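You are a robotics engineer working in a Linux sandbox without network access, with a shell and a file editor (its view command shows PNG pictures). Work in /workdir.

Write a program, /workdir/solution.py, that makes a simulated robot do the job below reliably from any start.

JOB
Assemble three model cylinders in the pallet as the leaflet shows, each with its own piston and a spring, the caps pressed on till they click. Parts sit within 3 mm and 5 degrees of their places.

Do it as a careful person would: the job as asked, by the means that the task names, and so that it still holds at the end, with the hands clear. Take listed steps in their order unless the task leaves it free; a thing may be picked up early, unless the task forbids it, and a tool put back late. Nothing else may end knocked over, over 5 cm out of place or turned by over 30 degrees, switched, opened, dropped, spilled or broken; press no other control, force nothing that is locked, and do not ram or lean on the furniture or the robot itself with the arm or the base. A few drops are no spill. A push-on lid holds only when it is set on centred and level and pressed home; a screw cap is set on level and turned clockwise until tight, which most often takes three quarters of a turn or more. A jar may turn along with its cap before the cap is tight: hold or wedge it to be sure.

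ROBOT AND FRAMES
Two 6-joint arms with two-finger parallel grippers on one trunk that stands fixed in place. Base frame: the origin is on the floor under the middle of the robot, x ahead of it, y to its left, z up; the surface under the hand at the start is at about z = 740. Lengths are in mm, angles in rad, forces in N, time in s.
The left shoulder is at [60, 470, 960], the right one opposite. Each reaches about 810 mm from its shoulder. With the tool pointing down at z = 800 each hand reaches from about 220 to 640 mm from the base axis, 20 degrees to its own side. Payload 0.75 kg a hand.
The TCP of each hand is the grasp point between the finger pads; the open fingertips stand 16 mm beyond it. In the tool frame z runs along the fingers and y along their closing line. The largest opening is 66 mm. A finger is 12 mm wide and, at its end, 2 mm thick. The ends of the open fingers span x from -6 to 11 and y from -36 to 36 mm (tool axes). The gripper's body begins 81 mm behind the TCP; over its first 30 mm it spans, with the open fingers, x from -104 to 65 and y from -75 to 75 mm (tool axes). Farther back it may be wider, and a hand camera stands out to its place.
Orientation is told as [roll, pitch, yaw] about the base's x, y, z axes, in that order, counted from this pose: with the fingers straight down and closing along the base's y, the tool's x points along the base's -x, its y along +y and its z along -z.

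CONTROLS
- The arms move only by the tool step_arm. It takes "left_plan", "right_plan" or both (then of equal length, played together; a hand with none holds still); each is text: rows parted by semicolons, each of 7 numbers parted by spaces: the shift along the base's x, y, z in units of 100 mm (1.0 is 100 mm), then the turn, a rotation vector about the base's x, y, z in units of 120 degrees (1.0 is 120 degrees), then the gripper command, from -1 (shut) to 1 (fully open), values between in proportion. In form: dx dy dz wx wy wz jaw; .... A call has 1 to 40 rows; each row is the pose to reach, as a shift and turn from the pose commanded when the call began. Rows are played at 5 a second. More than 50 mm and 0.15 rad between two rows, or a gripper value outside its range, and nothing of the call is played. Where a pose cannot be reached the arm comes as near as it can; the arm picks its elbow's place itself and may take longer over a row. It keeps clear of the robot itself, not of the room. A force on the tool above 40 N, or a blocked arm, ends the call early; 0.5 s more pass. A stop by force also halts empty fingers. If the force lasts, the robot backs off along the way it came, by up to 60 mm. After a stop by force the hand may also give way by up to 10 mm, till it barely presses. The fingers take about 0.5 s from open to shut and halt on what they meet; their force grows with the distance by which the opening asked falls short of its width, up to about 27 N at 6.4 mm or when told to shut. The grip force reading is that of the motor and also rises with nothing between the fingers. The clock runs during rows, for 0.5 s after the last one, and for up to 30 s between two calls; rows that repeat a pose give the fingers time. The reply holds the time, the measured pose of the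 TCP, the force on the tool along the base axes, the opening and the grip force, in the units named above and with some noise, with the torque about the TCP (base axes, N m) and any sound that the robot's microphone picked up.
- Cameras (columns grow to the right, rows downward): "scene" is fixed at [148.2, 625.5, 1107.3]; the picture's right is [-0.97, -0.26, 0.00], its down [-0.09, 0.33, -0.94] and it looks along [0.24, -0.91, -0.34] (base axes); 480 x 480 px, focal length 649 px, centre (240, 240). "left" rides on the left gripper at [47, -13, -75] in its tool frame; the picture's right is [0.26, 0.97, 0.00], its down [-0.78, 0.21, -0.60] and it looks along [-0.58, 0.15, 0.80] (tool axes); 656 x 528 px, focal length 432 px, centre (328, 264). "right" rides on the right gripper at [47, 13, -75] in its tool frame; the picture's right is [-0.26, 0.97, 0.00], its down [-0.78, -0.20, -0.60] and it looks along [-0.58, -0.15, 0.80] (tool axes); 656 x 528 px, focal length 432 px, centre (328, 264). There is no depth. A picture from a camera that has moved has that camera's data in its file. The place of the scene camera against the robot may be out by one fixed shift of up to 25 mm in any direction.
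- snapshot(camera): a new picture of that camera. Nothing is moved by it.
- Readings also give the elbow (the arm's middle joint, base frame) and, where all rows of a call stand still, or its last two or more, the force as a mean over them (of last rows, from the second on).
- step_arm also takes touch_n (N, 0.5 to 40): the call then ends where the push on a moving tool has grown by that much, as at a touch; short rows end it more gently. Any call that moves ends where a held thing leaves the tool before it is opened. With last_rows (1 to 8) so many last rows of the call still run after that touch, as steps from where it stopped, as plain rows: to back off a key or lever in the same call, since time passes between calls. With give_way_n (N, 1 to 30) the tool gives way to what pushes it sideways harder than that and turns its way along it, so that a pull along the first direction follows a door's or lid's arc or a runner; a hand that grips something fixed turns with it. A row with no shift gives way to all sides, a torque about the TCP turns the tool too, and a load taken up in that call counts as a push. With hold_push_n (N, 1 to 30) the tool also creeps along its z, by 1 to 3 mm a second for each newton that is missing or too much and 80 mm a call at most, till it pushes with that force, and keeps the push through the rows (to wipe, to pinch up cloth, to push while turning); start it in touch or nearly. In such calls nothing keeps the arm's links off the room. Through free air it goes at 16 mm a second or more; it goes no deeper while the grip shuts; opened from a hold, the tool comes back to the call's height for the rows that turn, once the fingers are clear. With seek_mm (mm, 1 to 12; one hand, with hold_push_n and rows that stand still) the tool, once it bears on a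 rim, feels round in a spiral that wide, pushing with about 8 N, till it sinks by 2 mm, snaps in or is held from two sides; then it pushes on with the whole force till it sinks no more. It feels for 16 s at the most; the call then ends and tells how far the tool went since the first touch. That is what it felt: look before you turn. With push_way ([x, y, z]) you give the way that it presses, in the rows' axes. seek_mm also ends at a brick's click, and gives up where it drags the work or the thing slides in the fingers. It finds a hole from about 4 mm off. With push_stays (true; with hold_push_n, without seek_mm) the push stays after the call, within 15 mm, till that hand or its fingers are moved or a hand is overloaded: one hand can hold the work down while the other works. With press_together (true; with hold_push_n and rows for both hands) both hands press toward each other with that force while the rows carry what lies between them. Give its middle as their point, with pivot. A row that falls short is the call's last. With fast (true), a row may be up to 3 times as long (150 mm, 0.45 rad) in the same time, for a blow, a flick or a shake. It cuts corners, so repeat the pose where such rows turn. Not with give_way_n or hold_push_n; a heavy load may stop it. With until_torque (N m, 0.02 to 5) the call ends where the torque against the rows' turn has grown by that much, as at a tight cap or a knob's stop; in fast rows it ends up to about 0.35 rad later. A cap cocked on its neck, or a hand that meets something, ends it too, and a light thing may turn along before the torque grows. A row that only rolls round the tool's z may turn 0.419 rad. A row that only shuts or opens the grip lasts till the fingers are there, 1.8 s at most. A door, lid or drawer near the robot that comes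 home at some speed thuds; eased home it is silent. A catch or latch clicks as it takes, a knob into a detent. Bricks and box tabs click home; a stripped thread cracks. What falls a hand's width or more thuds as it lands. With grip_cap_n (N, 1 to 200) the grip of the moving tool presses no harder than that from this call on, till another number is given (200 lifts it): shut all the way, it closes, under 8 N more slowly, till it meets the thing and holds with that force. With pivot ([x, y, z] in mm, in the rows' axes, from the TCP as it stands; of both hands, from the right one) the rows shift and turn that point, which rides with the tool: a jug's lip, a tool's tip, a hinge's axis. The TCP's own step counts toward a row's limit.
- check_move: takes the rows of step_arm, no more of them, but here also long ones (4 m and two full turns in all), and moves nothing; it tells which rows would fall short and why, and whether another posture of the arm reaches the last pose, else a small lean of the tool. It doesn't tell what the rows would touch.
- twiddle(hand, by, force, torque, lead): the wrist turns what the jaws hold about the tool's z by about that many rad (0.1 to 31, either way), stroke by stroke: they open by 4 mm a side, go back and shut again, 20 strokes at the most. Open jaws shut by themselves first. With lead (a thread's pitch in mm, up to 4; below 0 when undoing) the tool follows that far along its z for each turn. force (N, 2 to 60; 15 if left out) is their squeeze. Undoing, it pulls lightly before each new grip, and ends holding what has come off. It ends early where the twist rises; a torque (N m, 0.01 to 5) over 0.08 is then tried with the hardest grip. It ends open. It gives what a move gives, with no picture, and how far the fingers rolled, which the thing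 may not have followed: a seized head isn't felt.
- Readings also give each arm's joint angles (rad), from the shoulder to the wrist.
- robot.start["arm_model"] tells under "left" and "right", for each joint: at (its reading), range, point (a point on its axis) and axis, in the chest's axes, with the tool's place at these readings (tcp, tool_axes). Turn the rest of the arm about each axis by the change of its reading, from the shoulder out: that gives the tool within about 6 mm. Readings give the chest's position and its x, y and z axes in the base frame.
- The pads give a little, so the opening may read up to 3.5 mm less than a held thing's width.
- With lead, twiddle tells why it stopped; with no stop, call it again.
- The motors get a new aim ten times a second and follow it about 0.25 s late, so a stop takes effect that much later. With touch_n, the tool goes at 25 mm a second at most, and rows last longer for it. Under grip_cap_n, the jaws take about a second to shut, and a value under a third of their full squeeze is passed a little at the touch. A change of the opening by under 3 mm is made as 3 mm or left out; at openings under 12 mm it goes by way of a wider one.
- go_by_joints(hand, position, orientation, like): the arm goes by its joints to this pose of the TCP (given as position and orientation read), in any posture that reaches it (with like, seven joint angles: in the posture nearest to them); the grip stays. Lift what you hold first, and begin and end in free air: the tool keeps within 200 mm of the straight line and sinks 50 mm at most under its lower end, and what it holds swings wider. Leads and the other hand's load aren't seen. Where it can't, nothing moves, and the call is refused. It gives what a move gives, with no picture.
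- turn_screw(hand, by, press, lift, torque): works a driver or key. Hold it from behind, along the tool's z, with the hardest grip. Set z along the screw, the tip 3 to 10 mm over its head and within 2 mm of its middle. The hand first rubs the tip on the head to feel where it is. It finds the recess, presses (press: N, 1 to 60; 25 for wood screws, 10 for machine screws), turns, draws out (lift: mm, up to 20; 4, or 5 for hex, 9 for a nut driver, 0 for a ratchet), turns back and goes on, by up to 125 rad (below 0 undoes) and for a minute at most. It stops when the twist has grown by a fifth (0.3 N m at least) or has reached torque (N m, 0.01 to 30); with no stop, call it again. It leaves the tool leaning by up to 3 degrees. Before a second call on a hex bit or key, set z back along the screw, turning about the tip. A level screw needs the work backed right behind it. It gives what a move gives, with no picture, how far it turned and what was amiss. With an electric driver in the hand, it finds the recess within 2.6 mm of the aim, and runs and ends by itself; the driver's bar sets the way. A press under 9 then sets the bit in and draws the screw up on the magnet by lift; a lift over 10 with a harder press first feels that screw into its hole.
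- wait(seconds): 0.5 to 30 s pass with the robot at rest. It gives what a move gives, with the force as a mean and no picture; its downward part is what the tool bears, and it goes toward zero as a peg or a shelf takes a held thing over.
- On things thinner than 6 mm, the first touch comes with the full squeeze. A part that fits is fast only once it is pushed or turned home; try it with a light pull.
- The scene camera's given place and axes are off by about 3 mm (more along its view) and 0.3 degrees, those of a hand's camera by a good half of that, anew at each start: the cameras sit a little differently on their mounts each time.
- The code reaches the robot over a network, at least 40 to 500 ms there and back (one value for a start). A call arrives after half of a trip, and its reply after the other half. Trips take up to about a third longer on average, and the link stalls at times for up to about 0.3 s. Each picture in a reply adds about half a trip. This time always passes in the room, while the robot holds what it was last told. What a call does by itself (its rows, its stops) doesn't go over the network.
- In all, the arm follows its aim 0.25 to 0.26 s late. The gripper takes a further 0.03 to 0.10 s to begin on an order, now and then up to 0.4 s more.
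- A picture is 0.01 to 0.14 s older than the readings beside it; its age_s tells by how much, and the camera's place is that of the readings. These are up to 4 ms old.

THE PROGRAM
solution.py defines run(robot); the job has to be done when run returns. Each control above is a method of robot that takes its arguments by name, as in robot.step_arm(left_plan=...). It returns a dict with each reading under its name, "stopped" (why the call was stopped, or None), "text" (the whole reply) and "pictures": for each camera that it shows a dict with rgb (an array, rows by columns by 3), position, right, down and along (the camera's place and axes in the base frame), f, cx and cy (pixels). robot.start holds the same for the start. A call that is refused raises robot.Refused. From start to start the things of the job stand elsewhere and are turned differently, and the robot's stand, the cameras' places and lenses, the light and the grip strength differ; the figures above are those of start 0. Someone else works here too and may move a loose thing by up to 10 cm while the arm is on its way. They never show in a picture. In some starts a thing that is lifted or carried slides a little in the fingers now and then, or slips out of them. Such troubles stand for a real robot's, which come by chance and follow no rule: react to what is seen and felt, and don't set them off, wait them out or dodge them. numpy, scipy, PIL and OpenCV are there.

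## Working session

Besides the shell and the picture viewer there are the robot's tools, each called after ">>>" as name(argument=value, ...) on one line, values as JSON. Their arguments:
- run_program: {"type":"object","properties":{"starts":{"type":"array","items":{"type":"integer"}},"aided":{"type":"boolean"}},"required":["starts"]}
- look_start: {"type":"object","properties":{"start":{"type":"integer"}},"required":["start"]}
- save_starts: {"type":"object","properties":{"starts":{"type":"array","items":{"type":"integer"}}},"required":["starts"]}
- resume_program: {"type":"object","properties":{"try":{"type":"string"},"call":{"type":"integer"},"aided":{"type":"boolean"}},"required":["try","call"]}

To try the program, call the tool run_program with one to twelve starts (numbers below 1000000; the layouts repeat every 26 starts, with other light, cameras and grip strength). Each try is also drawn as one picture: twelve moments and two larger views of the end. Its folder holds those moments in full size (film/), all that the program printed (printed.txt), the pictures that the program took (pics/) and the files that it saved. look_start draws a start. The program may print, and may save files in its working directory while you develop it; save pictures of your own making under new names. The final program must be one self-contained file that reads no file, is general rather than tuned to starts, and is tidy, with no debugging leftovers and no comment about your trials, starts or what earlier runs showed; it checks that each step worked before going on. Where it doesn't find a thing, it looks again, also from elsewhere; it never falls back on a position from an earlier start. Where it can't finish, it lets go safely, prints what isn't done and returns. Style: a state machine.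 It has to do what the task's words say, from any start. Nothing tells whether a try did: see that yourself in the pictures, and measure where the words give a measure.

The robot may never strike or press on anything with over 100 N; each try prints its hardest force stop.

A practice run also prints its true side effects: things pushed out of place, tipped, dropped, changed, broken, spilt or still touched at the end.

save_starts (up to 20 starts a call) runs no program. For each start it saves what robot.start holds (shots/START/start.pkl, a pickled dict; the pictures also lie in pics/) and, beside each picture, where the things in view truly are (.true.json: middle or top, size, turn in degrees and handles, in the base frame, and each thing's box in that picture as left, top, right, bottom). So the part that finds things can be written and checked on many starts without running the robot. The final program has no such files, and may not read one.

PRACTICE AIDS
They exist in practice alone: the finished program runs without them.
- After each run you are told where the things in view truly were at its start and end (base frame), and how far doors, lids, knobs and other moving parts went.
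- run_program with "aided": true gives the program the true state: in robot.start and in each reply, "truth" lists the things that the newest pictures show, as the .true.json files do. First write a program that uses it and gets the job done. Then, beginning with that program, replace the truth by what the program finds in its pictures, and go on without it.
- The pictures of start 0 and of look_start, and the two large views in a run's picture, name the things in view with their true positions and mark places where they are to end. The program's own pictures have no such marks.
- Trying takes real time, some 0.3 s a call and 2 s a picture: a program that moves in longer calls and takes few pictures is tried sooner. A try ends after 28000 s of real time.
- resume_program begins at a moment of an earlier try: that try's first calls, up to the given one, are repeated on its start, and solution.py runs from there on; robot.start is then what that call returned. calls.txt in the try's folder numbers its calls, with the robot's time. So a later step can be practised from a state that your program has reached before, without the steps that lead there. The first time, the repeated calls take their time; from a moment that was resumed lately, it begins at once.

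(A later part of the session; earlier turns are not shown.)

```bash
cd /workdir && cat src/c_arm.py src/d_bench.py
```

```text
# ---------------------------------------------------------------- the arms

JOINTS = [0, 1, 3, 4, 5, 6]
STIFFNESS = np.array([60, 150, 150, 15, 35, 15]) * 1000.0       # of the joints, in N mm per rad
STICKING = np.array([1.2, 1.3, 1.7, 3, 3, 3.3]) / 1000          # what a shake leaves of friction
PLAY = np.array([6, 14, -7, 5, 5, 5]) / 1000        # command that it takes to free a joint
WOBBLE = np.array([0.6] * 3 + [0.005] * 3)          # what no model of the arm's errors explains
METRIC = np.array([1, 1, 1, 200, 200, 200])
WIDE = 66.0


class Interrupted(Exception):
    """A move was ended early by the robot."""


def shake(first, last, swings):
    """A square wave whose height runs from first to last, in units of PLAY."""
    return np.repeat(np.linspace(first, last, swings) * (-1.0) ** np.arange(swings), 2)


def between(first, second, part):
    return nudged(first, part * twist_between(first, second))


def tool_axes(heading, lean):
    """The fingers close along a level line and lean out toward the heading."""
    return turn(UP * heading) @ turn([0, -lean, 0]) @ TOOL_DOWN


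class Droop:
    """A Kalman filter for how far the joints rest from their command.

    Its states: five weights that bear on the joints, a rest for each joint that holds
    only nearby, and the twist by which the remembered command is off.
    """
    NEARBY = np.array([0.7, 1, 1, 1.5, 1.5, 1.5]) / 1000

    def __init__(self):
        self.values = np.r_[0.021, 0.011, -0.007, np.zeros(8)]
        self.cov = np.diag(np.r_[0.012, 0.008, [0.008] * 3, self.NEARBY, [8.0] * 3, [0.004] * 3] ** 2)
        self.last = np.zeros(6)

    @staticmethod
    def terms(pose, joints):
        wrist = (lever(-200 * pose[:3, 2]) @ joints)[2]
        loads = np.zeros((6, 5))
        loads[[1, 2], [0, 1]] = wrist[1:3] / (500, 300)
        loads[[1, 2, 4], [2, 3, 4]] = (joints[2] - wrist)[[1, 2, 4]] / 200
        return np.c_[loads, np.eye(6)]

    def at(self, pose, joints):
        return self.terms(pose, joints) @ self.values

    def lose_command(self):
        self.cov[11:, :] = self.cov[:, 11:] = 0
        self.cov[11:, 11:] = np.diag(np.square([8.0] * 3 + [0.02] * 3))

    def learn(self, q, pose, joints, lag):
        """Takes in a command less its reading; returns the twist that mends the command."""
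        kept, near = np.exp(-np.linalg.norm(q - self.last) / 0.3), slice(5, 11)
        self.last = q
        self.values[near] *= kept
        self.cov[near, :] *= kept
        self.cov[:, near] *= kept
        self.cov[near, near] += (1 - kept ** 2) * np.diag(self.NEARBY ** 2)
        matrix = np.c_[self.terms(pose, joints), np.linalg.inv(joints)]
        link = self.cov @ matrix.T
        gain = link @ np.linalg.inv(matrix @ link + np.diag(STICKING ** 2))
        change = gain @ (lag - self.at(pose, joints))
        self.values, self.cov = self.values + change[:11], self.cov - gain @ link.T
        return -change[11:]


class Arm:
    """One arm: its chain, the errors of its readings, and its moves between true poses."""

    def __init__(self, side, robot, world):
        self.side, self.robot, self.world = side, robot, world
        start = robot.start
        model = start["arm_model"][side]
        chest = frame(start["chest position"], squared(np.array(start["chest axes"]).T))
        self.home = np.array(model["at"])[JOINTS]
        self.limits = np.array(model["range"])[JOINTS]
        self.points = carry(chest, np.array(model["point"])[JOINTS])
        self.axes = unit(np.array(model["axis"])[JOINTS] @ chest[:3, :3].T)
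        self.tool = chest @ frame(model["tcp"], squared(np.array(model["tool_axes"]).T))
        self.shoulder = self.points[1]
        # Joint offsets, bending under weight, the tool's and the shoulder's seats, wobble.
        spread = np.r_[0.03, 0.015, 0.02, 0.05, 0.03, 0.04, [0.01] * 3,
                       [1.5] * 3, [0.015] * 3, [3.0] * 3, [0.005] * 3, WOBBLE]
        self.slot, self.error = world.enrol(self, spread), np.zeros(len(spread))
        self.q, self.reply, self.cached = self.home, start, None
        self.read(start)
        world.narrow(self.sensitivity(len(world.cov))[:3], 7.0)
        self.droop = Droop()
        self.command = frame(self.commanding(self.q)[:3, 3], TOOL_DOWN)
        self.given = np.linalg.inv(self.chain(self.q)[0]) @ camera_pose(start["pictures"][side])
        self.mount, self.mounted = self.given, False
        self.goal = self.last_look = self.pose()
        self.opening = WIDE

    def chain(self, q):
        """The tool's pose as the robot reckons it, and its twist per turn of each joint."""
        rotation, shift, axes, points = np.eye(3), np.zeros(3), [], []
        for axis, point, angle in zip(self.axes, self.points, q - self.home):
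            axes.append(rotation @ axis)
            points.append(rotation @ point + shift)
            rotation = rotation @ turn(axis * angle)
            shift = points[-1] - rotation @ point
        pose = frame(shift, rotation) @ self.tool
        return pose, np.c_[np.cross(axes, pose[:3, 3] - points), axes].T

    def truly(self, q):
        """The tool's true pose at these readings, and its twist per unit of each error."""
        pose, joints = self.chain(q + self.error[:6])
        pitching = joints[:, [1, 2, 4]]
        rest = np.hstack([pitching * pitching[2] / 400, both(pose[:3, :3]),
                          lever(pose[:3, 3] - self.shoulder), np.eye(6)])
        return nudged(pose, rest @ self.error[6:]), np.hstack([joints, rest])

    def solve(self, pose, q, model):
        """Joint readings that come nearest to the pose."""
        for _ in range(25):
            now, matrix = model(q)
            miss, matrix = twist_between(now, pose) * METRIC, matrix[:, :6] * METRIC[:, None]
            step = np.linalg.solve(matrix.T @ matrix + 4 * np.eye(6), matrix.T @ miss)
            size = np.abs(step).max()
            q = q + step * min(1.0, 0.4 / (size + 1e-9))
            q[2] = max(q[2], 0.1)
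            if size < 2e-5:
                break
        return q

    def reaches(self, pose):
        """Whether the arm gets there with its elbow and wrist well bent."""
        if np.linalg.norm(carry(pose, [0, 0, -200]) - self.shoulder) > 620:
            return False
        q = self.solve(pose, self.home, self.truly)
        miss = twist_between(self.truly(q)[0], pose) * METRIC
        return bool(np.abs(miss).max() < 0.5 and q[2] > 0.35 and q[4] > 0.3
                    and (q > self.limits[:, 0] + 0.1).all() and (q < self.limits[:, 1] - 0.1).all())

    def bearing(self, place):
        return np.arctan2(place[1] - self.shoulder[1], place[0] - self.shoulder[0])

    def correct(self, change):
        self.error, self.cached = self.error + change, None

    def state(self):
        if self.cached is None:
            self.cached = self.truly(self.q)
        return self.cached

    def pose(self):
        return self.state()[0]

    def camera(self):
        return self.pose() @ self.mount

    def sensitivity(self, size):
        matrix = np.zeros((6, size))
        matrix[:, self.slot] = self.state()[1]
        return matrix

    def read(self, reply):
        self.reply = reply
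        axes = Rotation.from_euler("xyz", reply[self.side + "_orientation"]).as_matrix() @ TOOL_DOWN
        angles = np.array(reply[self.side + "_joint angles"])[JOINTS]
        self.q = self.solve(frame(reply[self.side + "_position"], axes), angles, self.chain)
        self.gap, self.cached = reply[self.side + "_finger_gap"], None

    def snapshot(self):
        shot = self.robot.snapshot(camera=self.side)["pictures"][self.side]
        self.q = self.solve(camera_pose(shot) @ np.linalg.inv(self.given), self.q, self.chain)
        self.cached = None
        moved = np.linalg.norm(twist_between(self.last_look, self.pose()) * METRIC)
        self.world.fade(self, self.slot[-6:], self.error[-6:], WOBBLE, 0.97 * np.exp(-moved / 90))
        self.last_look = self.pose()
        picture = Picture(shot)
        if not self.mounted and self.opening == WIDE:
            mount = picture.fit_mount(self.given, self.gap)
            self.mount, self.mounted = (self.given, False) if mount is None else (mount, True)
        picture.hide_fingers(self.mount, self.gap)
        return picture

    def commanding(self, q):
        """The command under which the joints rest at these readings."""
        return self.chain(q + self.droop.at(*self.chain(q)))[0]

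    def take_bearings(self):
        """Starts afresh from where the arm is, when it has not done as it was told."""
        self.command, self.goal = self.commanding(self.q), self.pose()
        self.droop.lose_command()

    def play(self, path, **options):
        """Commands a list of joint readings, row by row."""
        self.send([self.commanding(q) for q in path], **options)

    def send(self, commands, **options):
        poses = [self.command]
        for last in commands:
            first = poses[-1]
            twist = twist_between(first, last)
            count = int(max(np.linalg.norm(twist[:3]) / 45, np.linalg.norm(twist[3:]) / 0.14)) + 1
            poses += [between(first, last, k / count) for k in range(1, count + 1)]
        scale, jaw = np.array([100] * 3 + [np.radians(120)] * 3), 2 * self.opening / WIDE - 1
        for first in range(1, len(poses), 40):
            batch = poses[first:first + 40]
            rows = [np.r_[twist_between(self.command, pose) / scale, jaw] for pose in batch]
            plan = "; ".join(" ".join("%.6f" % value for value in row) for row in rows)
            self.read(self.robot.step_arm(**{self.side + "_plan": plan}, **options))
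            self.command = batch[-1]
            if self.reply["stopped"]:
                self.take_bearings()
                raise Interrupted(self.reply["stopped"])

    def joints_along(self, poses):
        path = [self.q]
        for pose in poses:
            path.append(self.solve(pose, path[-1], self.truly))
        return np.array(path[1:])

    def travel(self, *stops, stride=28.0):
        """Goes through the poses along straight lines, with a lead for the joints' friction."""
        poses = [self.goal]
        for stop in stops:
            first = poses[-1]
            count = int(1.5 * np.linalg.norm(twist_between(first, stop) * METRIC) / stride) + 2
            parts = np.arange(1, count + 1) / count
            poses += [between(first, stop, part * part * (3 - 2 * part)) for part in parts]
        path = self.joints_along(poses)
        lead = 0.8 * np.abs(PLAY) * np.clip(np.diff(path, axis=0) / 0.0006, -1, 1)
        self.goal = stops[-1]
        self.play([*(path[1:] + lead), path[-1] + lead[-1], path[-1]])
        if np.linalg.norm(twist_between(self.goal, self.pose()) * METRIC) > 30:
            self.take_bearings()

    def settle(self, pose, swing=1.6):
        """Comes to rest on a nearby pose in free air, and learns how the command is off."""
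        q = self.joints_along([pose])[0]
        self.goal = pose
        self.play([*(q + PLAY * shake(swing, 0.5, 10)[:, None]), q])
        lag = self.solve(self.command, self.q, self.chain) - self.q
        self.command = nudged(self.command, self.droop.learn(self.q, *self.chain(self.q), lag))

    def ease(self, pose, swing=1.3):
        """Goes slowly to a nearby pose, shaking just enough to keep the joints free."""
        count = int(np.clip(np.linalg.norm(twist_between(self.goal, pose)[:3]) / 2.5, 3, 12))
        heights = np.r_[shake(swing, 1.1, 2 * (count // 2) + 2), shake(1.1, 0.6, 5), 0]
        parts = np.minimum(np.arange(1, len(heights) + 1) / (2 * count), 1)
        path = self.joints_along([between(self.goal, pose, part) for part in parts])
        self.goal = pose
        self.play(path + PLAY * heights[:, None])

    def grip(self, opening):
        """Opens or shuts the fingers where the hand is."""
        self.opening = float(np.clip(opening, 0, WIDE))
        self.send([self.command] * 4)

    def push(self, force):
        """Bears down with the fingertips, by the joints' torques alone, so nothing slides."""
        pose, joints = self.chain(self.q)
        torque = -force * (lever(pose[:3, :3] @ TIP) @ joints)[2]
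        first, last = self.command, self.commanding(self.q + torque / STIFFNESS)
        self.send([between(first, last, part) for part in (0.2, 0.4, 0.6, 0.8, 1, 1, 1)])


# ---------------------------------------------------------------- finding and following things

CREEP = np.array([0.2, 0.2, 0.15, 0.015, 0.015, 0.0])    # of a held part, from look to look
UNTURNED = np.zeros((1, 3))
COLOURS = ("red", "black", "silver")


def finger_points(opening):
    """Corners of the fingers' sections, in the tool frame."""
    return np.array([[x, sign * (opening / 2 + out), 15.9 - back]
                     for back in (0, 4, 8, 13, 20, 30, 42) for sign in (1, -1)
                     for x in (-2.5 - 0.36 * back, 3.5, 9.5 + 0.2 * back)
                     for out in (0.1 * back, 2.5 + 0.42 * back)])


class Bench(World):
    """The things of the job, and the ways to find them in a picture."""

    def __init__(self):
        super().__init__()
        self.trays = {colour: self.add(colour + " tray", Tray(colour)) for colour in ("blue", "green")}
        self.pallet = self.add("pallet", Pallet())
        self.bodies, self.pistons, self.springs, self.caps = [], [], [], []
        for colour in COLOURS:
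            narrow = colour == "black"
            self.bodies.append(self.add(colour + " body", body(colour, 8.2 if narrow else 10.2)))
            self.pistons.append(self.add("piston of the %s cylinder" % colour,
                                         piston("silver", 7.9) if narrow else piston("black", 9.9)))
            self.springs.append(self.add("spring of the %s cylinder" % colour, Spring()))
            self.caps.append(self.add("cap of the %s cylinder" % colour, cap()))
        self.stock = {"blue": self.bodies + self.pistons, "green": self.caps + self.springs}
        self.pockets = {}

    def others(self, thing):
        return [other for other in self.known() if other is not thing]

    def ground(self, points):
        """The height of the table, tray or pallet at these places."""
        heights = [thing.shape.top(carry_back(thing.pose(), points))
                   for thing in (*self.trays.values(), self.pallet) if thing.local is not None]
        return TABLE + np.max([np.zeros(len(points)), *heights], axis=0)

    def vacant(self, points, thing, margin):
        """Which of these places lie at least margin from the other parts."""
        free = np.ones(len(points), bool)
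        for other in self.others(thing):
            if isinstance(other.shape, Round) and not other.held():
                apart = np.linalg.norm(points[:, :2] - other.place()[:2], axis=1)
                free &= apart > other.shape.radius + margin
        return free

    def room(self, tool, opening, skipped):
        """The fingers' least distance from the table and from all things but some."""
        points = carry(tool, finger_points(opening))
        return min([points[:, 2].min() - TABLE + 4]
                   + [thing.shape.distance(carry_back(thing.pose(), points)).min()
                      for thing in self.known() if thing not in skipped])

    def refine(self, picture, camera, thing, pose, reach):
        """The best level shift of a pose, up to reach, and its score."""
        pixel, others = np.linalg.norm(pose[:3, 3] - camera[:3, 3]) / picture.f, self.others(thing)
        if reach > 12 * pixel:
            shifts, reach = grid(reach, 2.5 * pixel), 4.5 * pixel
            pose = self.match(picture, camera, thing.shape, pose, shifts, UNTURNED, 2.5, others)[0]
        return self.match(picture, camera, thing.shape, pose, grid(reach, pixel), UNTURNED, 1.0, others)

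    def candidates(self, picture, camera, thing, centre, reach):
        """Rough poses of a standing thing round a centre, the likeliest first."""
        shape, found = thing.shape, []
        small = isinstance(shape, Round)
        tile, turns = 40 if small else 120, np.outer(shape.yaws, UP)
        for middle in np.r_[centre[:2], TABLE] + grid(reach + tile / 2, tile):
            if self.in_view(picture, camera, shape, frame(middle)) < 0.25:
                continue
            step = (2.5 if small else 4.0) * np.linalg.norm(middle - camera[:3, 3]) / picture.f
            spots = middle + grid(tile / 2 + step, step)
            if small:
                spots[:, 2] = self.ground(spots)
                spots = spots[self.vacant(spots, thing, shape.radius - 4)]
            for perch in shape.perches if len(spots) else ():
                found.append(self.match(picture, camera, shape, frame(), spots + perch * UP, turns,
                                        2.5 if small else 3.5))
        return sorted(found, key=lambda candidate: -candidate[1])

    def find_part(self, picture, arm, part, centre, reach):
        camera = arm.camera()
        found = [self.refine(picture, camera, part, pose, 2.5)
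                 for pose, _ in self.candidates(picture, camera, part, centre, reach)[:4]]
        pose, score = max(found, key=lambda candidate: candidate[1], default=(None, 0))
        if score < FOUND:
            return False
        self.put(part, pose, RESTING * [1, 1, 1, 1, 1, 0])
        self.fit(picture, arm, {part: pose})
        return True

    def find_fixture(self, picture, arm, thing, centre, reach):
        """Looks for a tray or the pallet, and keeps it only if its outline then fits."""
        found = self.candidates(picture, arm.camera(), thing, centre, reach)
        if not found or found[0][1] < 0.12:
            return False
        pose, before = found[0][0], self.remember()
        self.put(thing, shifted(pose, (TABLE - pose[2, 3]) * UP), RESTING)
        if self.fit(picture, arm, {thing: pose}, 12.0).get(thing, 0) > 0.45:
            return True
        self.restore(before)
        return False

    def follow(self, picture, arm, thing):
        """The thing's rough pose in the picture, or None. It may have been nudged a little."""
        camera, least = arm.camera(), SEEN if isinstance(thing.shape, Round) else 0.6 * SEEN
        doubt = min(2.5 * self.doubt(thing, arm)[:2].max() + 0.5, 20)
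        pose, score = self.refine(picture, camera, thing, thing.pose(), doubt)
        if thing.holder is None and score < 0.6:
            nudge, better = self.refine(picture, camera, thing, thing.pose(), doubt + 6)
            if better > max(1.3 * score, least + 0.1):
                self.loosen(thing, RESTING * np.linalg.norm(nudge[:3, 3] - thing.place()) / 30)
                return nudge
        return pose if score > least else None

    def look(self, arm):
        """Takes a picture and fits the known things to it. Returns it and the things seen."""
        picture = arm.snapshot()
        for thing in self.known():
            self.loosen(thing, CREEP if thing.held() else RESTING / 300)
        camera, guesses = arm.camera(), {}
        for thing in self.known():
            if (thing.held() and thing.holder is not arm
                    or self.in_view(picture, camera, thing.shape, thing.pose()) < 0.25):
                continue
            pose = self.follow(picture, arm, thing)
            if pose is not None:
                guesses[thing] = pose
        agreed = self.fit(picture, arm, guesses, 5.0)
        return picture, {thing for thing in agreed if agreed[thing] > 0.35}

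    def read_marks(self, picture, arm):
        """Tells the pockets apart by the colours of the marks before them."""
        shape, colours = self.pallet.shape, []
        for y in shape.pockets:
            patch = np.array([[shape.mark_x + a, y + b, shape.base] for a in (-1.5, 0, 1.5) for b in range(-10, 11, 2)])
            pixels = picture.project(arm.camera(), carry(self.pallet.pose(), patch))[0]
            free = picture.pick(picture.free, pixels) > 0
            if free.mean() < 0.4:
                return
            colours.append(np.median(picture.pick(picture.rgb, pixels[free]), axis=0))
        colours = np.array(colours)
        redness = colours[:, 0] / (colours[:, 1:].mean(1) + 4)
        red = int(redness.argmax())
        black, silver = sorted({0, 1, 2} - {red}, key=lambda index: colours[index].sum())
        if redness[red] > 1.15 * redness[silver] and colours[silver].sum() > 1.15 * colours[black].sum():
            self.pockets = dict(zip(COLOURS, np.array(shape.pockets)[[red, black, silver]]))
```

```bash
cd /workdir && cat src/e_job.py dev/hook.py dev/x1.py dev/build.sh dev/show.py dev/lib.py
```

```text
# ---------------------------------------------------------------- the job

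CARRY = 803.0                           # whatever hangs lowest on a hand travels at this height
LEANS = np.radians([10, 5, 15, 20, 0, 24])
SWINGS = np.radians([0, 15, -15, 30, -30, 45, -45, 60, -60, 75, -75, 90, -90])
HELD = np.array([0.8, 0.8, 0.4, 0.015, 0.015, 0.0])      # doubt about a part just gripped
SEATED = np.array([0.3, 0.3, 0.3, 0.005, 0.005, 0.0])

# For each kind: how far below its top the fingertips grip, and the width there; then the
# height of its foot over its host's: while it hovers, when it is let go, and at home.
Handling = namedtuple("Handling", "bite width hover release home")
HANDLING = {"body": Handling(12.0, 40.0, 32.0, 15.0, 15.0),
            "piston": Handling(7.0, 8.0, 32.0, 11.5, 2.0),
            "spring": Handling(6.0, 15.8, 32.0, 11.5, 5.0),
            "cap": Handling(3.5, 40.0, 34.0, 21.0, 21.0)}


class Unfinished(Exception):
    """The present step cannot be done."""


def gripping(part, heading, lean):
    """The tool's pose for gripping an upright part."""
    axes = tool_axes(heading, lean)
    point = part.place() + UP * (part.shape.height - HANDLING[part.shape.kind].bite)
    return frame(point - axes @ TIP, axes)


def placing(held, foot, heading):
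    """The tool's pose that stands a part, held so in the tool frame, upright at foot."""
    axes = tool_axes(heading, 0)
    axis = axes @ held[:3, 2]
    axes = turn(unit(np.cross(axis, UP)) * np.arccos(np.clip(axis[2], -1, 1))) @ axes
    return frame(foot - axes @ held[:3, 3], axes)


def viewing(point, heading, lean, distance):
    """The tool's pose that shows a point in the middle of the camera's free view."""
    axes = tool_axes(heading, lean)
    return frame(point - axes @ (np.array([47, 0, -75]) + distance * unit(np.array([-0.42, 0, 0.9]))), axes)


def raised(pose, height):
    return shifted(pose, UP * height)


class Job:
    """The state machine: each state is a method that returns the next one."""

    def __init__(self, robot):
        self.bench = bench = Bench()
        self.arms = {side: Arm(side, robot, bench) for side in SIDES}
        self.hosts = {part: bench.pallet for part in bench.bodies}
        for parts in (bench.pistons, bench.springs, bench.caps):
            self.hosts.update(zip(parts, bench.bodies))
        self.done = []
        self.part = self.arm = self.spot = self.lean = self.heading = None

    def run(self):
        state = self.survey
        while state is not None:
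            state = state()

    # ------------------------------------------------------------ moves and plans

    def fly(self, arm, pose):
        """Takes the hand over everything on the table to a pose; the other hand makes way."""
        for other in self.arms.values():
            if other is not arm and np.linalg.norm(other.goal[:3, 3] - self.parking(other)[:3, 3]) > 40:
                self.go_over(other, self.parking(other))
        self.go_over(arm, pose)

    def go_over(self, arm, pose):
        hanging = [TIP] + [thing.local[:3, 3] for thing in self.bench.things if thing.holder is arm]
        stops = [pose]
        if np.linalg.norm(pose[:2, 3] - arm.goal[:2, 3]) > 12 or np.linalg.norm(turn_between(pose, arm.goal)) > 0.1:
            for end in (pose, arm.goal):
                short = CARRY - carry(end, hanging)[:, 2].min()
                if short > 3:
                    stops.insert(0, raised(end, short))
        arm.travel(*stops)

    @staticmethod
    def parking(arm):
        return frame([350, 0.92 * arm.shoulder[1], 930], tool_axes(0, 0))

    def inspect(self, arm, point, distance, swing=0.0):
        """Looks at a point from about this far, if the arm can."""
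        for lean in np.radians([0, 10, 20, 30]):
            pose = viewing(point, arm.bearing(point) + swing, lean, distance)
            if pose[0, 3] > 265 and arm.reaches(pose):
                arm.opening = WIDE
                self.fly(arm, pose)
                return self.bench.look(arm)
        return None, set()

    def nearest(self, point):
        return sorted(self.arms.values(), key=lambda arm: np.linalg.norm(arm.shoulder - point))

    def best_heading(self, arm, place, pose_at, opening, skipped):
        """The heading that is in reach and leaves the fingers most room, or None."""
        options = []
        for swing in SWINGS:
            heading = arm.bearing(place) + swing
            room = self.bench.room(pose_at(heading), opening, skipped)
            if room > 1.0:
                options.append((abs(swing) + 0.2 * abs(heading) + 0.06 * max(0, 6 - room) ** 2, heading))
        for _, heading in sorted(options):
            pose = pose_at(heading)
            if pose[0, 3] > 260 and arm.reaches(pose) and arm.reaches(raised(pose, 50)):
                return heading
        return None

    def opening_for(self, part):
        return HANDLING[part.shape.kind].width + 12

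    def pick_heading(self, arm, part, lean):
        return self.best_heading(arm, part.place(), lambda heading: gripping(part, heading, lean),
                                 self.opening_for(part), [part])

    def place_heading(self, arm, part, held, foot):
        return self.best_heading(arm, foot, lambda heading: placing(held, foot, heading),
                                 HANDLING[part.shape.kind].width + 6, [part, self.hosts[part]])

    def seat(self, part, height):
        """The point on the axis of the part's place, this high over its host's foot."""
        y = self.bench.pockets[part.shape.colour] if part.shape.kind == "body" else 0
        return carry(self.hosts[part].pose(), [0, y, 0]) + UP * height

    def route(self, part, foot, arms):
        """An arm and a lean with which the part can be picked and stood at foot, or None."""
        for lean in LEANS:
            held = np.linalg.inv(gripping(part, 0, lean)) @ frame(part.place())
            for arm in arms:
                if (self.place_heading(arm, part, held, foot) is not None
                        and self.pick_heading(arm, part, lean) is not None):
                    return arm, lean
        return None

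    def relay_spot(self, part):
        """The free place on the table that both arms reach most easily."""
        bench = self.bench
        spots = np.array([bench.pallet.place()[0] - 70, 0, TABLE]) + grid(130, 10)
        spots = spots[(spots[:, 0] > 280) & (spots[:, 0] < bench.pallet.place()[0] + 40)]
        spots = spots[bench.vacant(spots, part, part.shape.radius + 25) & (bench.ground(spots) == TABLE)]
        for thing in (*bench.trays.values(), bench.pallet):
            spots = spots[thing.shape.distance(carry_back(thing.pose(), spots)) > part.shape.radius + 12]
        if not len(spots):
            raise Unfinished("no free place to hand it over")
        stretch = np.max([np.linalg.norm(spots - arm.shoulder, axis=1) for arm in self.arms.values()], axis=0)
        return spots[stretch.argmin()]

    # ------------------------------------------------------------ states

    def survey(self):
        bench = self.bench
        for colour, arm in zip(("blue", "green"), self.arms.values()):
            tray, side = bench.trays[colour], np.sign(arm.shoulder[1])
            for x, y in ((420, 230), (420, 380), (420, 90), (540, 200), (540, 380), (340, 230)):
                point = np.array([x, side * y, TABLE])
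                picture = self.inspect(arm, point, 360)[0]
                if picture and bench.find_fixture(picture, arm, tray, point, 170):
                    break
            else:
                raise Unfinished("the %s is not to be seen" % tray.name)
            arm.settle(arm.goal)
            for distance, swing in ((280, 0), (240, 0.5), (240, -0.5), (300, 0.9), (300, -0.9)):
                missing = [part for part in bench.stock[colour] if part.local is None]
                if not missing and swing < 0:
                    break
                picture = self.inspect(arm, tray.place(), distance, side * swing)[0]
                for part in missing if picture else ():
                    bench.find_part(picture, arm, part, tray.place(), 100)
        middle = np.mean([tray.place() for tray in bench.trays.values()], axis=0)
        arm = self.nearest(middle)[0]
        for distance, swing in ((300, -0.4), (260, 0.2), (340, -0.8), (340, 0.6)):
            picture = self.inspect(arm, middle, distance, swing)[0]
            if picture and (bench.pallet.local is not None or bench.find_fixture(picture, arm, bench.pallet, middle, 110)):
                bench.read_marks(picture, arm)
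                if bench.pockets:
                    return self.choose
        raise Unfinished("the pallet and its marks are not to be seen")

    def choose(self):
        waiting = [part for part in self.hosts if part not in self.done]
        if not waiting:
            return self.finish
        self.part = waiting[0]
        return self.plan

    def plan(self):
        part, arms = self.part, self.nearest(self.part.place())
        self.spot = None
        route = self.route(part, self.seat(part, HANDLING[part.shape.kind].release), arms)
        if route is None:
            self.spot = self.relay_spot(part)
            route = self.route(part, self.spot, arms)
        if route is None:
            raise Unfinished("it is out of reach")
        self.arm, self.lean = route
        return self.approach

    def approach(self):
        part, arm = self.part, self.arm
        self.heading = self.pick_heading(arm, part, self.lean)
        grip = gripping(part, self.heading, self.lean)
        arm.opening = WIDE
        self.fly(arm, shifted(grip, grip[:3, :3] @ [10, 0, -60]))
        if part not in self.bench.look(arm)[1]:
            raise Unfinished("not seen")
        return self.pick

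    def pick(self):
        part, arm, bench = self.part, self.arm, self.bench
        handling = HANDLING[part.shape.kind]
        arm.opening = self.opening_for(part)
        above = raised(gripping(part, self.heading, self.lean), handling.bite + 9)
        arm.travel(above)
        arm.settle(above)
        if part not in bench.look(arm)[1]:
            raise Unfinished("not seen")
        grip = gripping(part, self.heading, self.lean)
        arm.ease(grip)
        for _ in range(2):
            if np.linalg.norm(arm.pose()[:3, 3] - grip[:3, 3]) > 0.9:
                arm.settle(grip, 1.3)
        arm.grip(0)
        held = np.linalg.inv(arm.pose()) @ part.pose()
        held[1, 3] = 0
        bench.put(part, arm.pose() @ held, HELD, arm)
        bench.look(arm)
        arm.travel(raised(arm.goal, 25), stride=10)
        return self.bring

    def bring(self):
        part, arm = self.part, self.arm
        handling = HANDLING[part.shape.kind]
        foot = self.seat(part, handling.release) if self.spot is None else self.spot
        self.heading = self.place_heading(arm, part, part.local, foot)
        hover = self.seat(part, handling.hover) if self.spot is None else self.spot + UP * 5
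        self.fly(arm, placing(part.local, hover + UP * 20, self.heading))
        self.bench.look(arm)
        return self.align if self.spot is None else self.set_down

    def set_down(self):
        part, arm = self.part, self.arm
        above = placing(part.local, self.spot + UP * 8, self.heading)
        arm.travel(above)
        arm.settle(above)
        self.bench.look(arm)
        arm.ease(placing(part.local, self.spot - UP * 1.0, self.heading))
        self.bench.put(part, frame(np.r_[part.place()[:2], TABLE]), RESTING / [15, 15, 1, 1, 1, 1])
        self.withdraw()
        return self.plan

    def withdraw(self):
        arm = self.arm
        arm.grip(HANDLING[self.part.shape.kind].width + 7)
        arm.travel(raised(arm.goal, 22), stride=10)
        arm.opening = WIDE
        arm.travel(shifted(arm.goal, arm.goal[:3, :3] @ [5, 0, -25]))
        return self.bench.look(arm)

    def align(self):
        part, arm = self.part, self.arm
        handling = HANDLING[part.shape.kind]
        arm.travel(placing(part.local, self.seat(part, handling.hover + 2), self.heading))
        for _ in range(3):
            arm.settle(placing(part.local, self.seat(part, handling.hover), self.heading))
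            self.bench.look(arm)
            if np.linalg.norm(placing(part.local, self.seat(part, handling.hover), self.heading)[:3, 3] - arm.goal[:3, 3]) < 3 and np.linalg.norm((part.place() - self.seat(part, 0))[:2]) < 1.5:
                break
        return self.insert

    def insert(self):
        part, arm = self.part, self.arm
        handling = HANDLING[part.shape.kind]
        extra = 2.0 if handling.release == handling.home else 0.0
        arm.goal = placing(part.local, self.seat(part, handling.hover), self.heading)
        arm.ease(placing(part.local, self.seat(part, handling.release - extra), self.heading))
        self.short = (part.place() - self.seat(part, handling.release))[2]
        self.bench.look(arm)
        if part.shape.kind == "cap":
            return self.press
        return self.release

    def press(self):
        return self.release

    def release(self):
        part = self.part
        self.bench.put(part, frame(self.seat(part, HANDLING[part.shape.kind].home)), SEATED, self.hosts[part])
        self.withdraw()
        self.done.append(part)
        return self.choose

    def finish(self):
        for arm in self.arms.values():
            self.go_over(arm, self.parking(arm))


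def run(robot):
    Job(robot).run()


# ================================================================ development hook
import pickle, time, traceback, os
np.set_printoptions(suppress=True, precision=2, linewidth=220)
LOG, LOOKS = [], []
class Spy:
    def __init__(s, robot):
        s.r = robot; s.start = robot.start; s.Refused = robot.Refused; LOG.append(('start', {}, robot.start)); s.t = 0; s.truth = None
    def __getattr__(s, n):
        def f(**k):
            r = getattr(s.r, n)(**k); r = dict(r)
            if 'pictures' in r and r['pictures']:
                keep = dict(r, pictures={c: {a: b for a, b in p.items() if a != 'rgb'} for c, p in r['pictures'].items()})
            else: keep = r
            LOG.append((n, k, keep)); s.t = r.get('t', s.t)
            if r.get('truth'): s.truth = r['truth']
            extra = [l for l in r.get('text', '').split('\n') if l and not l.startswith(('t:', 'left', 'right', 'chest')) and n != 'snapshot']
            if r.get('stopped') or extra: print('   !! #%d' % (len(LOG) - 1), n, r.get('stopped'), extra)
            return r
        return f
def hooked(robot, body):
    spy = Spy(robot); job = Job(spy); scores = {}
    refine, fit, look, play = Bench.refine, World.fit, Bench.look, Arm.play
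    def refine2(s, picture, camera, thing, pose, reach):
        r = refine(s, picture, camera, thing, pose, reach); scores[thing.name] = r[1]; return r
    agreed = {}
    def fit2(s, picture, arm, guesses, span=4.0):
        r = fit(s, picture, arm, guesses, span); agreed.update({t.name: v for t, v in r.items()})
        LOOKS.append(dict(i=len(LOG) - 1, side=arm.side, cam=arm.camera(), mount=arm.mount, gap=arm.gap, tool=arm.pose(), error=arm.error.copy(), state=job.now, part=job.part and job.part.name,
                          poses={t.name: t.pose() for t in s.known()}, held=[t.name for t in s.known() if t.held()], scores=dict(scores), agreed=dict(agreed)))
        return r
    def look2(s, arm):
        scores.clear(); agreed.clear(); before = job.part is not None and job.part.local is not None and job.part.local.copy()
        r = look(s, arm); p = job.part; txt = ''
        if p is not None and p.local is not None:
            h = job.hosts[p]
            txt = 'part s%.2f a%.2f host s%.2f a%.2f' % (scores.get(p.name, -1), agreed.get(p.name, -1), scores.get(h.name, -1), agreed.get(h.name, -1))
            d = twist_between(before, p.local); txt += ' d' + str(np.r_[d[:3], np.degrees(d[3:5])].round(1))
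            if p.held() and job.spot is None: txt += ' off' + str((p.place() - job.seat(p, 0)).round(1)) + ' slant %.1f' % slant(p.pose())
        print('   look #%d %s n%d gap %.1f err%s %s' % (len(LOG) - 1, arm.side[0], len(r[1]), arm.gap, (arm.pose()[:3, 3] - arm.goal[:3, 3]).round(1), txt))
        return r
    def play2(s, path, **k):
        try: play(s, path, **k)
        finally: LOG[-1][2].update(q=s.q, cmd=s.command, side=s.side, last=path[-1], goal=s.goal, pose=s.pose(), kind=traceback.extract_stack()[-2].name)
    Bench.refine, World.fit, Bench.look, Arm.play = refine2, fit2, look2, play2
    job.now = None
    for name in STATES:
        def wrap(name, f):
            def g(*a):
                job.now = name
                print('%s #%d t=%.0f %s' % (name, len(LOG) - 1, spy.t, (job.part.name if job.part else '') if name == 'plan' else
                      '%s lean %.0f spot %s' % (job.arm.side, np.degrees(job.lean), job.spot) if name == 'approach' else ''))
                if name in ('choose', 'plan'): SAVES[len(LOG) - 1] = freeze(job)
                return f(*a)
            return g
        if hasattr(job, name): setattr(job, name, wrap(name, getattr(job, name)))
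    try: body(job, spy)
    except Exception: traceback.print_exc(); print(traceback.format_exc())
    finally:
        Bench.refine, World.fit, Bench.look, Arm.play = refine, fit, look, play
        for t in job.bench.known(): print('  ', t.name, t.place().round(1), end=';')
        pickle.dump(LOG, open('log.pkl', 'wb')); pickle.dump(LOOKS, open('looks.pkl', 'wb')); pickle.dump(SAVES, open('saves.pkl', 'wb'))
SAVES = {}
def freeze(job):
    b = job.bench
    return dict(cov=b.cov.copy(), pockets=b.pockets, done=[p.name for p in job.done],
                things={t.name: (t.local, t.holder and (t.holder.side if t.held() else t.holder.name)) for t in b.things},
                arms={s: {k: v for k, v in vars(a).items() if k not in ('robot', 'world', 'reply')} for s, a in job.arms.items()})
def thaw(job, S):
    b = job.bench; b.cov = S['cov']; b.pockets = S['pockets']; N = {t.name: t for t in b.things}; N.update(job.arms)
    job.done = [N[n] for n in S['done']]
    for n, (l, h) in S['things'].items(): N[n].local, N[n].holder = l, h and N[h]
    for s, v in S['arms'].items(): vars(job.arms[s]).update(v)
STATES = 'survey choose plan approach pick bring set_down align insert press release finish hunt recover check verify'.split()
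def run(robot):
    hooked(robot, lambda job, spy: job.run())
def press(self):
    part, arm, b = self.part, self.arm, self.bench
    k = b.caps.index(part)
    def report(tag):
        r = arm.reply; s = arm.side; qc = arm.solve(arm.command, arm.q, arm.chain); pose, J = arm.chain(arm.q)
        tau = J.T @ np.r_[r[s + '_force'], np.array(r[s + '_moment']) * 1000] / 1000
        print('  ', tag, '#%d' % (len(LOG) - 1), 'F', r[s + '_force'], 'tip', (carry(arm.pose(), TIP) - self.seat(part, 0)).round(1), 'gap', arm.gap, 'dq', ((qc - arm.q - arm.droop.at(pose, J)) * 1000).round(0), 'tau', tau.round(2))
    report('in')
    rest = arm.goal
    if k == 1:
        b.put(part, frame(self.seat(part, 24)), [1, 1, 2, .03, .03, 0], self.hosts[part]); self.withdraw()
        arm.opening = 16; axes = tool_axes(self.heading, self.lean); at = lambda z: frame(self.seat(part, z) - axes @ TIP, axes)
        arm.travel(at(44)); arm.settle(at(44)); b.look(arm); arm.ease(at(31)); report('touch'); rest = at(36)
    for F in (4, 8, 12, 17, 22, 27, 32):
        arm.push(F); report('push %d' % F)
        if F in (8, 17, 32): b.look(arm)
    for F in (20, 10, 3): arm.push(F)
    report('off')
    if k == 1:
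        arm.goal = arm.pose(); arm.travel(raised(arm.goal, 20))
    arm.goal = arm.pose()
    return self.release
Job.press = press
#!/bin/bash
# build.sh [extra files]: solution.py = src + extras
cd /workdir && cat src/*.py "$@" > solution.py && python3 -c "import ast;ast.parse(open('solution.py').read())" && wc -l solution.py
"""show.py run cols half px idx... : crops round the current part (or whole picture if half=0); idx may end in r for raw"""
import sys; sys.path.insert(0,'/workdir/dev')
from lib import *
class Run:
    def __init__(s,name):
        s.dir=glob.glob('/workdir/runs/%s*'%name)[0]; s.L=pickle.load(open(s.dir+'/log.pkl','rb')); s.looks={k['i']:k for k in pickle.load(open(s.dir+'/looks.pkl','rb'))}
        s.files=sorted(glob.glob(s.dir+'/pics/*.png')); s.files=[f for f in s.files if not f.split('/')[-1].startswith('000_')]
        s.files.sort(key=lambda f:int(f.split('/')[-1].split('_')[0]))
        s.snaps=[i for i,c in enumerate(s.L) if c[0]=='snapshot']; s.files=s.files[-len(s.snaps):]
    def rgb(s,i): return cv2.imread(s.files[s.snaps.index(i)])[:,:,::-1].copy()
    def shot(s,i): return dict(list(s.L[i][2]['pictures'].values())[0],rgb=s.rgb(i))
    def setup(s,i):
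        k=s.looks[i]; b=Bench(); pic=Picture(s.shot(i)); pic.hide_fingers(k['mount'],k['gap'])
        for t in b.things:
            if t.name in k['poses']: b.put(t,k['poses'][t.name],RESTING)
        return k,b,pic
    def crop(s,i,half,px,raw=False,name=None,gamma=1.0):
        k,b,pic=s.setup(i); cam=k['cam']; N={t.name:t for t in b.things}
        if half:
            t=N[name or k['part']]; c=t.place()+UP*t.shape.height/2; d=carry_back(cam,c)[2]; u=pic.project(cam,c)[0]; z=px/(2*half*pic.f/d); M=np.array([[z,0,px/2-z*u[0]],[0,z,px/2-z*u[1]]]); size=(px,px)
        else: z=px/656; M=np.array([[z,0,0],[0,z,0]]); size=(px,int(528*z))
        im=cv2.warpAffine(np.uint8(255*(s.rgb(i)/255)**gamma),M,size,flags=cv2.INTER_CUBIC)
        for t in [] if raw else b.known():
            cv=b.outline(pic,cam,t.shape,t.pose(),b.others(t),4.0); u,zz=pic.project(cam,carry(t.pose(),cv[:,:3])); u=u[(pic.pick(pic.free,u)>0)&(zz>20)]
            for p in u@M[:,:2].T+M[:,2]: cv2.circle(im,(int(p[0]*16),int(p[1]*16)),12,(255,255,0) if t.name==k['part'] else (0,255,0),-1,cv2.LINE_AA,4)
        cv2.putText(im,'%d %s'%(i,k['state']),(3,14),0,.45,(255,0,255)); return im
if __name__=='__main__':
    r=Run(sys.argv[1]); sheet([r.crop(int(a.rstrip('r')),float(sys.argv[3]),int(sys.argv[4]),a.endswith('r'),gamma=.8) for a in sys.argv[5:]],int(sys.argv[2]))
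"""offline: load src modules, fake robot"""
import pickle, glob, time, sys, json
import numpy as np, cv2
np.set_printoptions(suppress=True,precision=2,linewidth=220)
SRC=''.join(open(f).read() for f in sorted(glob.glob('/workdir/src/*.py')))
exec(compile(SRC,'SRC','exec'))
def overlay(picture,world,arm,sc=1,things=None,cam=None):
    im=cv2.resize(np.uint8(np.clip(picture.rgb,0,255)),None,fx=sc,fy=sc,interpolation=cv2.INTER_CUBIC); cam=arm.camera() if cam is None else cam
    for t in things or world.known():
        c=world.outline(picture,cam,t.shape,t.pose(),world.others(t),5.0)
        u,z=picture.project(cam,carry(t.pose(),c[:,:3])); ok=(picture.pick(picture.free,u)>0)&(z>30)
        for p in (u[ok]+.5)*sc-.5: cv2.circle(im,(int(p[0]*16),int(p[1]*16)),10,(255,255,0),-1,cv2.LINE_AA,4)
    return im
def sheet(ims,cols,out='/tmp/v/m.png'):
    ims=list(ims)
    while len(ims)%cols: ims.append(ims[0]*0)
    cv2.imwrite(out,np.vstack([np.hstack(ims[i:i+cols]) for i in range(0,len(ims),cols)])[:,:,::-1])
```

```bash
cd /workdir && ls; ls runs; ls runs/009_start3 | head -20; ls shots | tr '\n' ' '; ls dev | tr '\n' ' '; sed -n 1,60p runs/009_start3/printed.txt | cut -c1-170
```

```text
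dev
pics
runs
shots
solution.py
src
start0
002_start1
004_start9
005_start9
006_start9
007_start9
008_start9
009_start10
009_start3
009_start9
calls.txt
film
film.png
log.pkl
looks.pkl
pics
printed.txt
saves.pkl
solution.py
0 1 10 11 12 13 14 15 16 17 18 19 2 20 21 22 23 24 25 3 4 5 6 7 8 9 base.py build.sh e1.py e2.py e3.py ed.py hook.py kin.py lib.py mont.py show.py t1.py t10.py t11.py t12.py t13.py t14.py t15.py t16.py t2.py t3.py t4.py t5.py t6.py t7.py t8.py t9.py tk.py x1.py survey #0 t=0 
   look #3 l n0 gap 66.0 err[ 1.7  0.2 -0.1] 
   look #6 l n1 gap 66.0 err[-0.8  0.4 -1.1] 
   look #8 l n7 gap 66.0 err[-1.2  1.1 -1.1] 
   look #11 r n0 gap 66.0 err[-1.  -1.  -3.5] 
   look #14 r n1 gap 66.0 err[2.  3.7 0.3] 
   look #16 r n7 gap 66.0 err[-0.7  0.9  1.7] 
   look #18 r n3 gap 66.0 err[-1.2 -2.5  0.3] 
   look #20 r n6 gap 66.0 err[ 5.7 -5.   0.4] 
choose #20 t=57 
plan #20 t=57 red body
approach #20 t=57 left lean 10 spot None
   look #23 l n4 gap 66.0 err[-2.5 -2.5 -7.4] part s0.64 a0.65 host s-1.00 a-1.00 d[-3.6  1.   0.1 -0.  -0. ]
pick #23 t=68 
   look #26 l n4 gap 52.0 err[-2.6  1.1 -4.1] part s0.83 a0.71 host s-1.00 a-1.00 d[-1.2  0.2  0.  -0.  -0. ]
   look #31 l n3 gap 38.9 err[ 0.7  0.6 -0.4] part s0.79 a0.69 host s-1.00 a-1.00 d[-0.1  0.  -0.1 -0.4 -0.6] off[ 27.7 125.5   5.2] slant 0.7
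bring #32 t=97 
   look #34 l n2 gap 38.9 err[-1.5 -0.   0.1] part s0.76 a0.70 host s0.43 a0.82 d[ 0.  -0.   0.3  0.1  0.2] off[-1.5  0.2 51.8] slant 0.4
align #34 t=101 
   look #37 l n2 gap 38.9 err[-0.2  0.7 -0.7] part s0.79 a0.72 host s0.44 a0.89 d[-0.1 -0.   0.1  0.  -0.1] off[-0.1  0.5 31.2] slant 0.2
insert #37 t=107 
   look #39 l n2 gap 38.9 err[ 4.4 -2.8 10.8] part s0.79 a0.68 host s0.42 a0.84 d[-0.1  0.   0.1 -0.1 -0.1] off[ 4.8 -3.3 23.7] slant 1.3
release #39 t=114 
   look #43 l n3 gap 65.9 err[ 0.9  0.5 -2.8] part s0.86 a0.78 host s0.71 a0.85 d[-0.6  0.4 -0.  -0.1 -0.4]
choose #43 t=119 
plan #43 t=119 black body
approach #43 t=119 left lean 10 spot None
   look #45 l n4 gap 65.9 err[-1.2 -1.4 -1.3] part s0.66 a0.80 host s-1.00 a-1.00 d[-3.   0.2  0.  -0.  -0. ]
pick #45 t=124 
   look #48 l n2 gap 51.9 err[-1.5 -1.   0.7] part s0.68 a0.70 host s-1.00 a-1.00 d[-0.7  0.3 -0.  -0.  -0. ]
   look #51 l n1 gap 39.0 err[ 0.1 -0.7  0. ] part s0.60 a0.69 host s-1.00 a-1.00 d[-0.1  0.4  0.2 -0.7 -0.8] off[ 25.1 298.2   4.9] slant 1.1
bring #52 t=142 
   look #54 l n2 gap 39.0 err[1.6 0.5 3.4] part s0.69 a0.71 host s0.49 a0.86 d[ 0.  -0.1  0.2  0.   0.1] off[ 1.9 -0.3 55.2] slant 0.3
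align #54 t=148 
   look #57 l n3 gap 39.0 err[ 0.4 -0.  -1.2] part s0.67 a0.64 host s0.46 a0.77 d[ 0.  -0.1  0.   0.1  0. ] off[ 0.3 -0.1 30.8] slant 0.2
insert #57 t=155 
   look #59 l n3 gap 39.0 err[0.1 0.5 2.9] part s0.70 a0.59 host s0.44 a0.77 d[ 0.1 -0.  -0.1  0.1  0.1] off[ 0.   0.5 16. ] slant 0.2
release #59 t=161 
   look #63 l n7 gap 66.0 err[-0.3  0.1 -2.1] part s0.75 a0.78 host s0.69 a0.87 d[-0.   0.6 -0.1 -0.2 -0.1]
choose #63 t=167 
plan #63 t=167 silver body
approach #63 t=167 left lean 20 spot None
   look #65 l n2 gap 66.0 err[-1.2 -0.3 -0.2] part s0.61 a0.52 host s-1.00 a-1.00 d[ 0.6 -0.5  0.  -0.   0. ]
pick #65 t=172 
   look #68 l n1 gap 52.0 err[ 0.1 -0.4 -1.6] part s0.72 a0.71 host s-1.00 a-1.00 d[-0.8  0.1  0.   0.  -0. ]
   look #73 l n1 gap 38.7 err[1.6 1.7 0. ] part s0.68 a0.73 host s-1.00 a-1.00 d[-2.4  0.1  0.2 -0.3 -1.2] off[ 28.4 308.9   5.5] slant 1.5
bring #74 t=200 
   look #76 l n4 gap 38.7 err[-1.8 -0.4  7.3] part s0.63 a0.68 host s0.28 a0.77 d[-0.  -0.   0.1 -0.  -0.1] off[-1.5 -0.3 59.2] slant 0.3
align #76 t=207 
   look #79 l n4 gap 38.7 err[-0.3  1.2  0.8] part s0.65 a0.71 host s0.28 a0.60 d[-0.  -0.1  0.1  0.2 -0. ] off[-0.4  1.2 32.7] slant 0.4
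insert #79 t=214 
   look #81 l n5 gap 38.7 err[-0.  -0.8  1.9] part s0.66 a0.65 host s0.33 a0.83 d[ 0.   0.1 -0.  -0.2  0. ] off[ 0.  -0.8 14.9] slant 0.3
release #81 t=220 
   look #85 l n7 gap 65.8 err[ 0.1  0.  -2.8] part s0.66 a0.71 host s0.43 a0.68 d[-0.4 -0.2  0.1 -0.1 -0.2]
choose #85 t=226 
plan #85 t=226 piston of the red cylinder
approach #85 t=226 left lean 10 spot None
   look #87 l n3 gap 65.8 err[ 0.7 -0.1 -0.6] part s0.72 a0.79 host s-1.00 a-1.00 d[-2.  -1.2  0.  -0.  -0. ]
pick #87 t=232 
   look #90 l n2 gap 19.8 err[ 0.8 -1.4  0. ] part s0.74 a0.80 host s-1.00 a-1.00 d[-0.  0. -0. -0. -0.]
```

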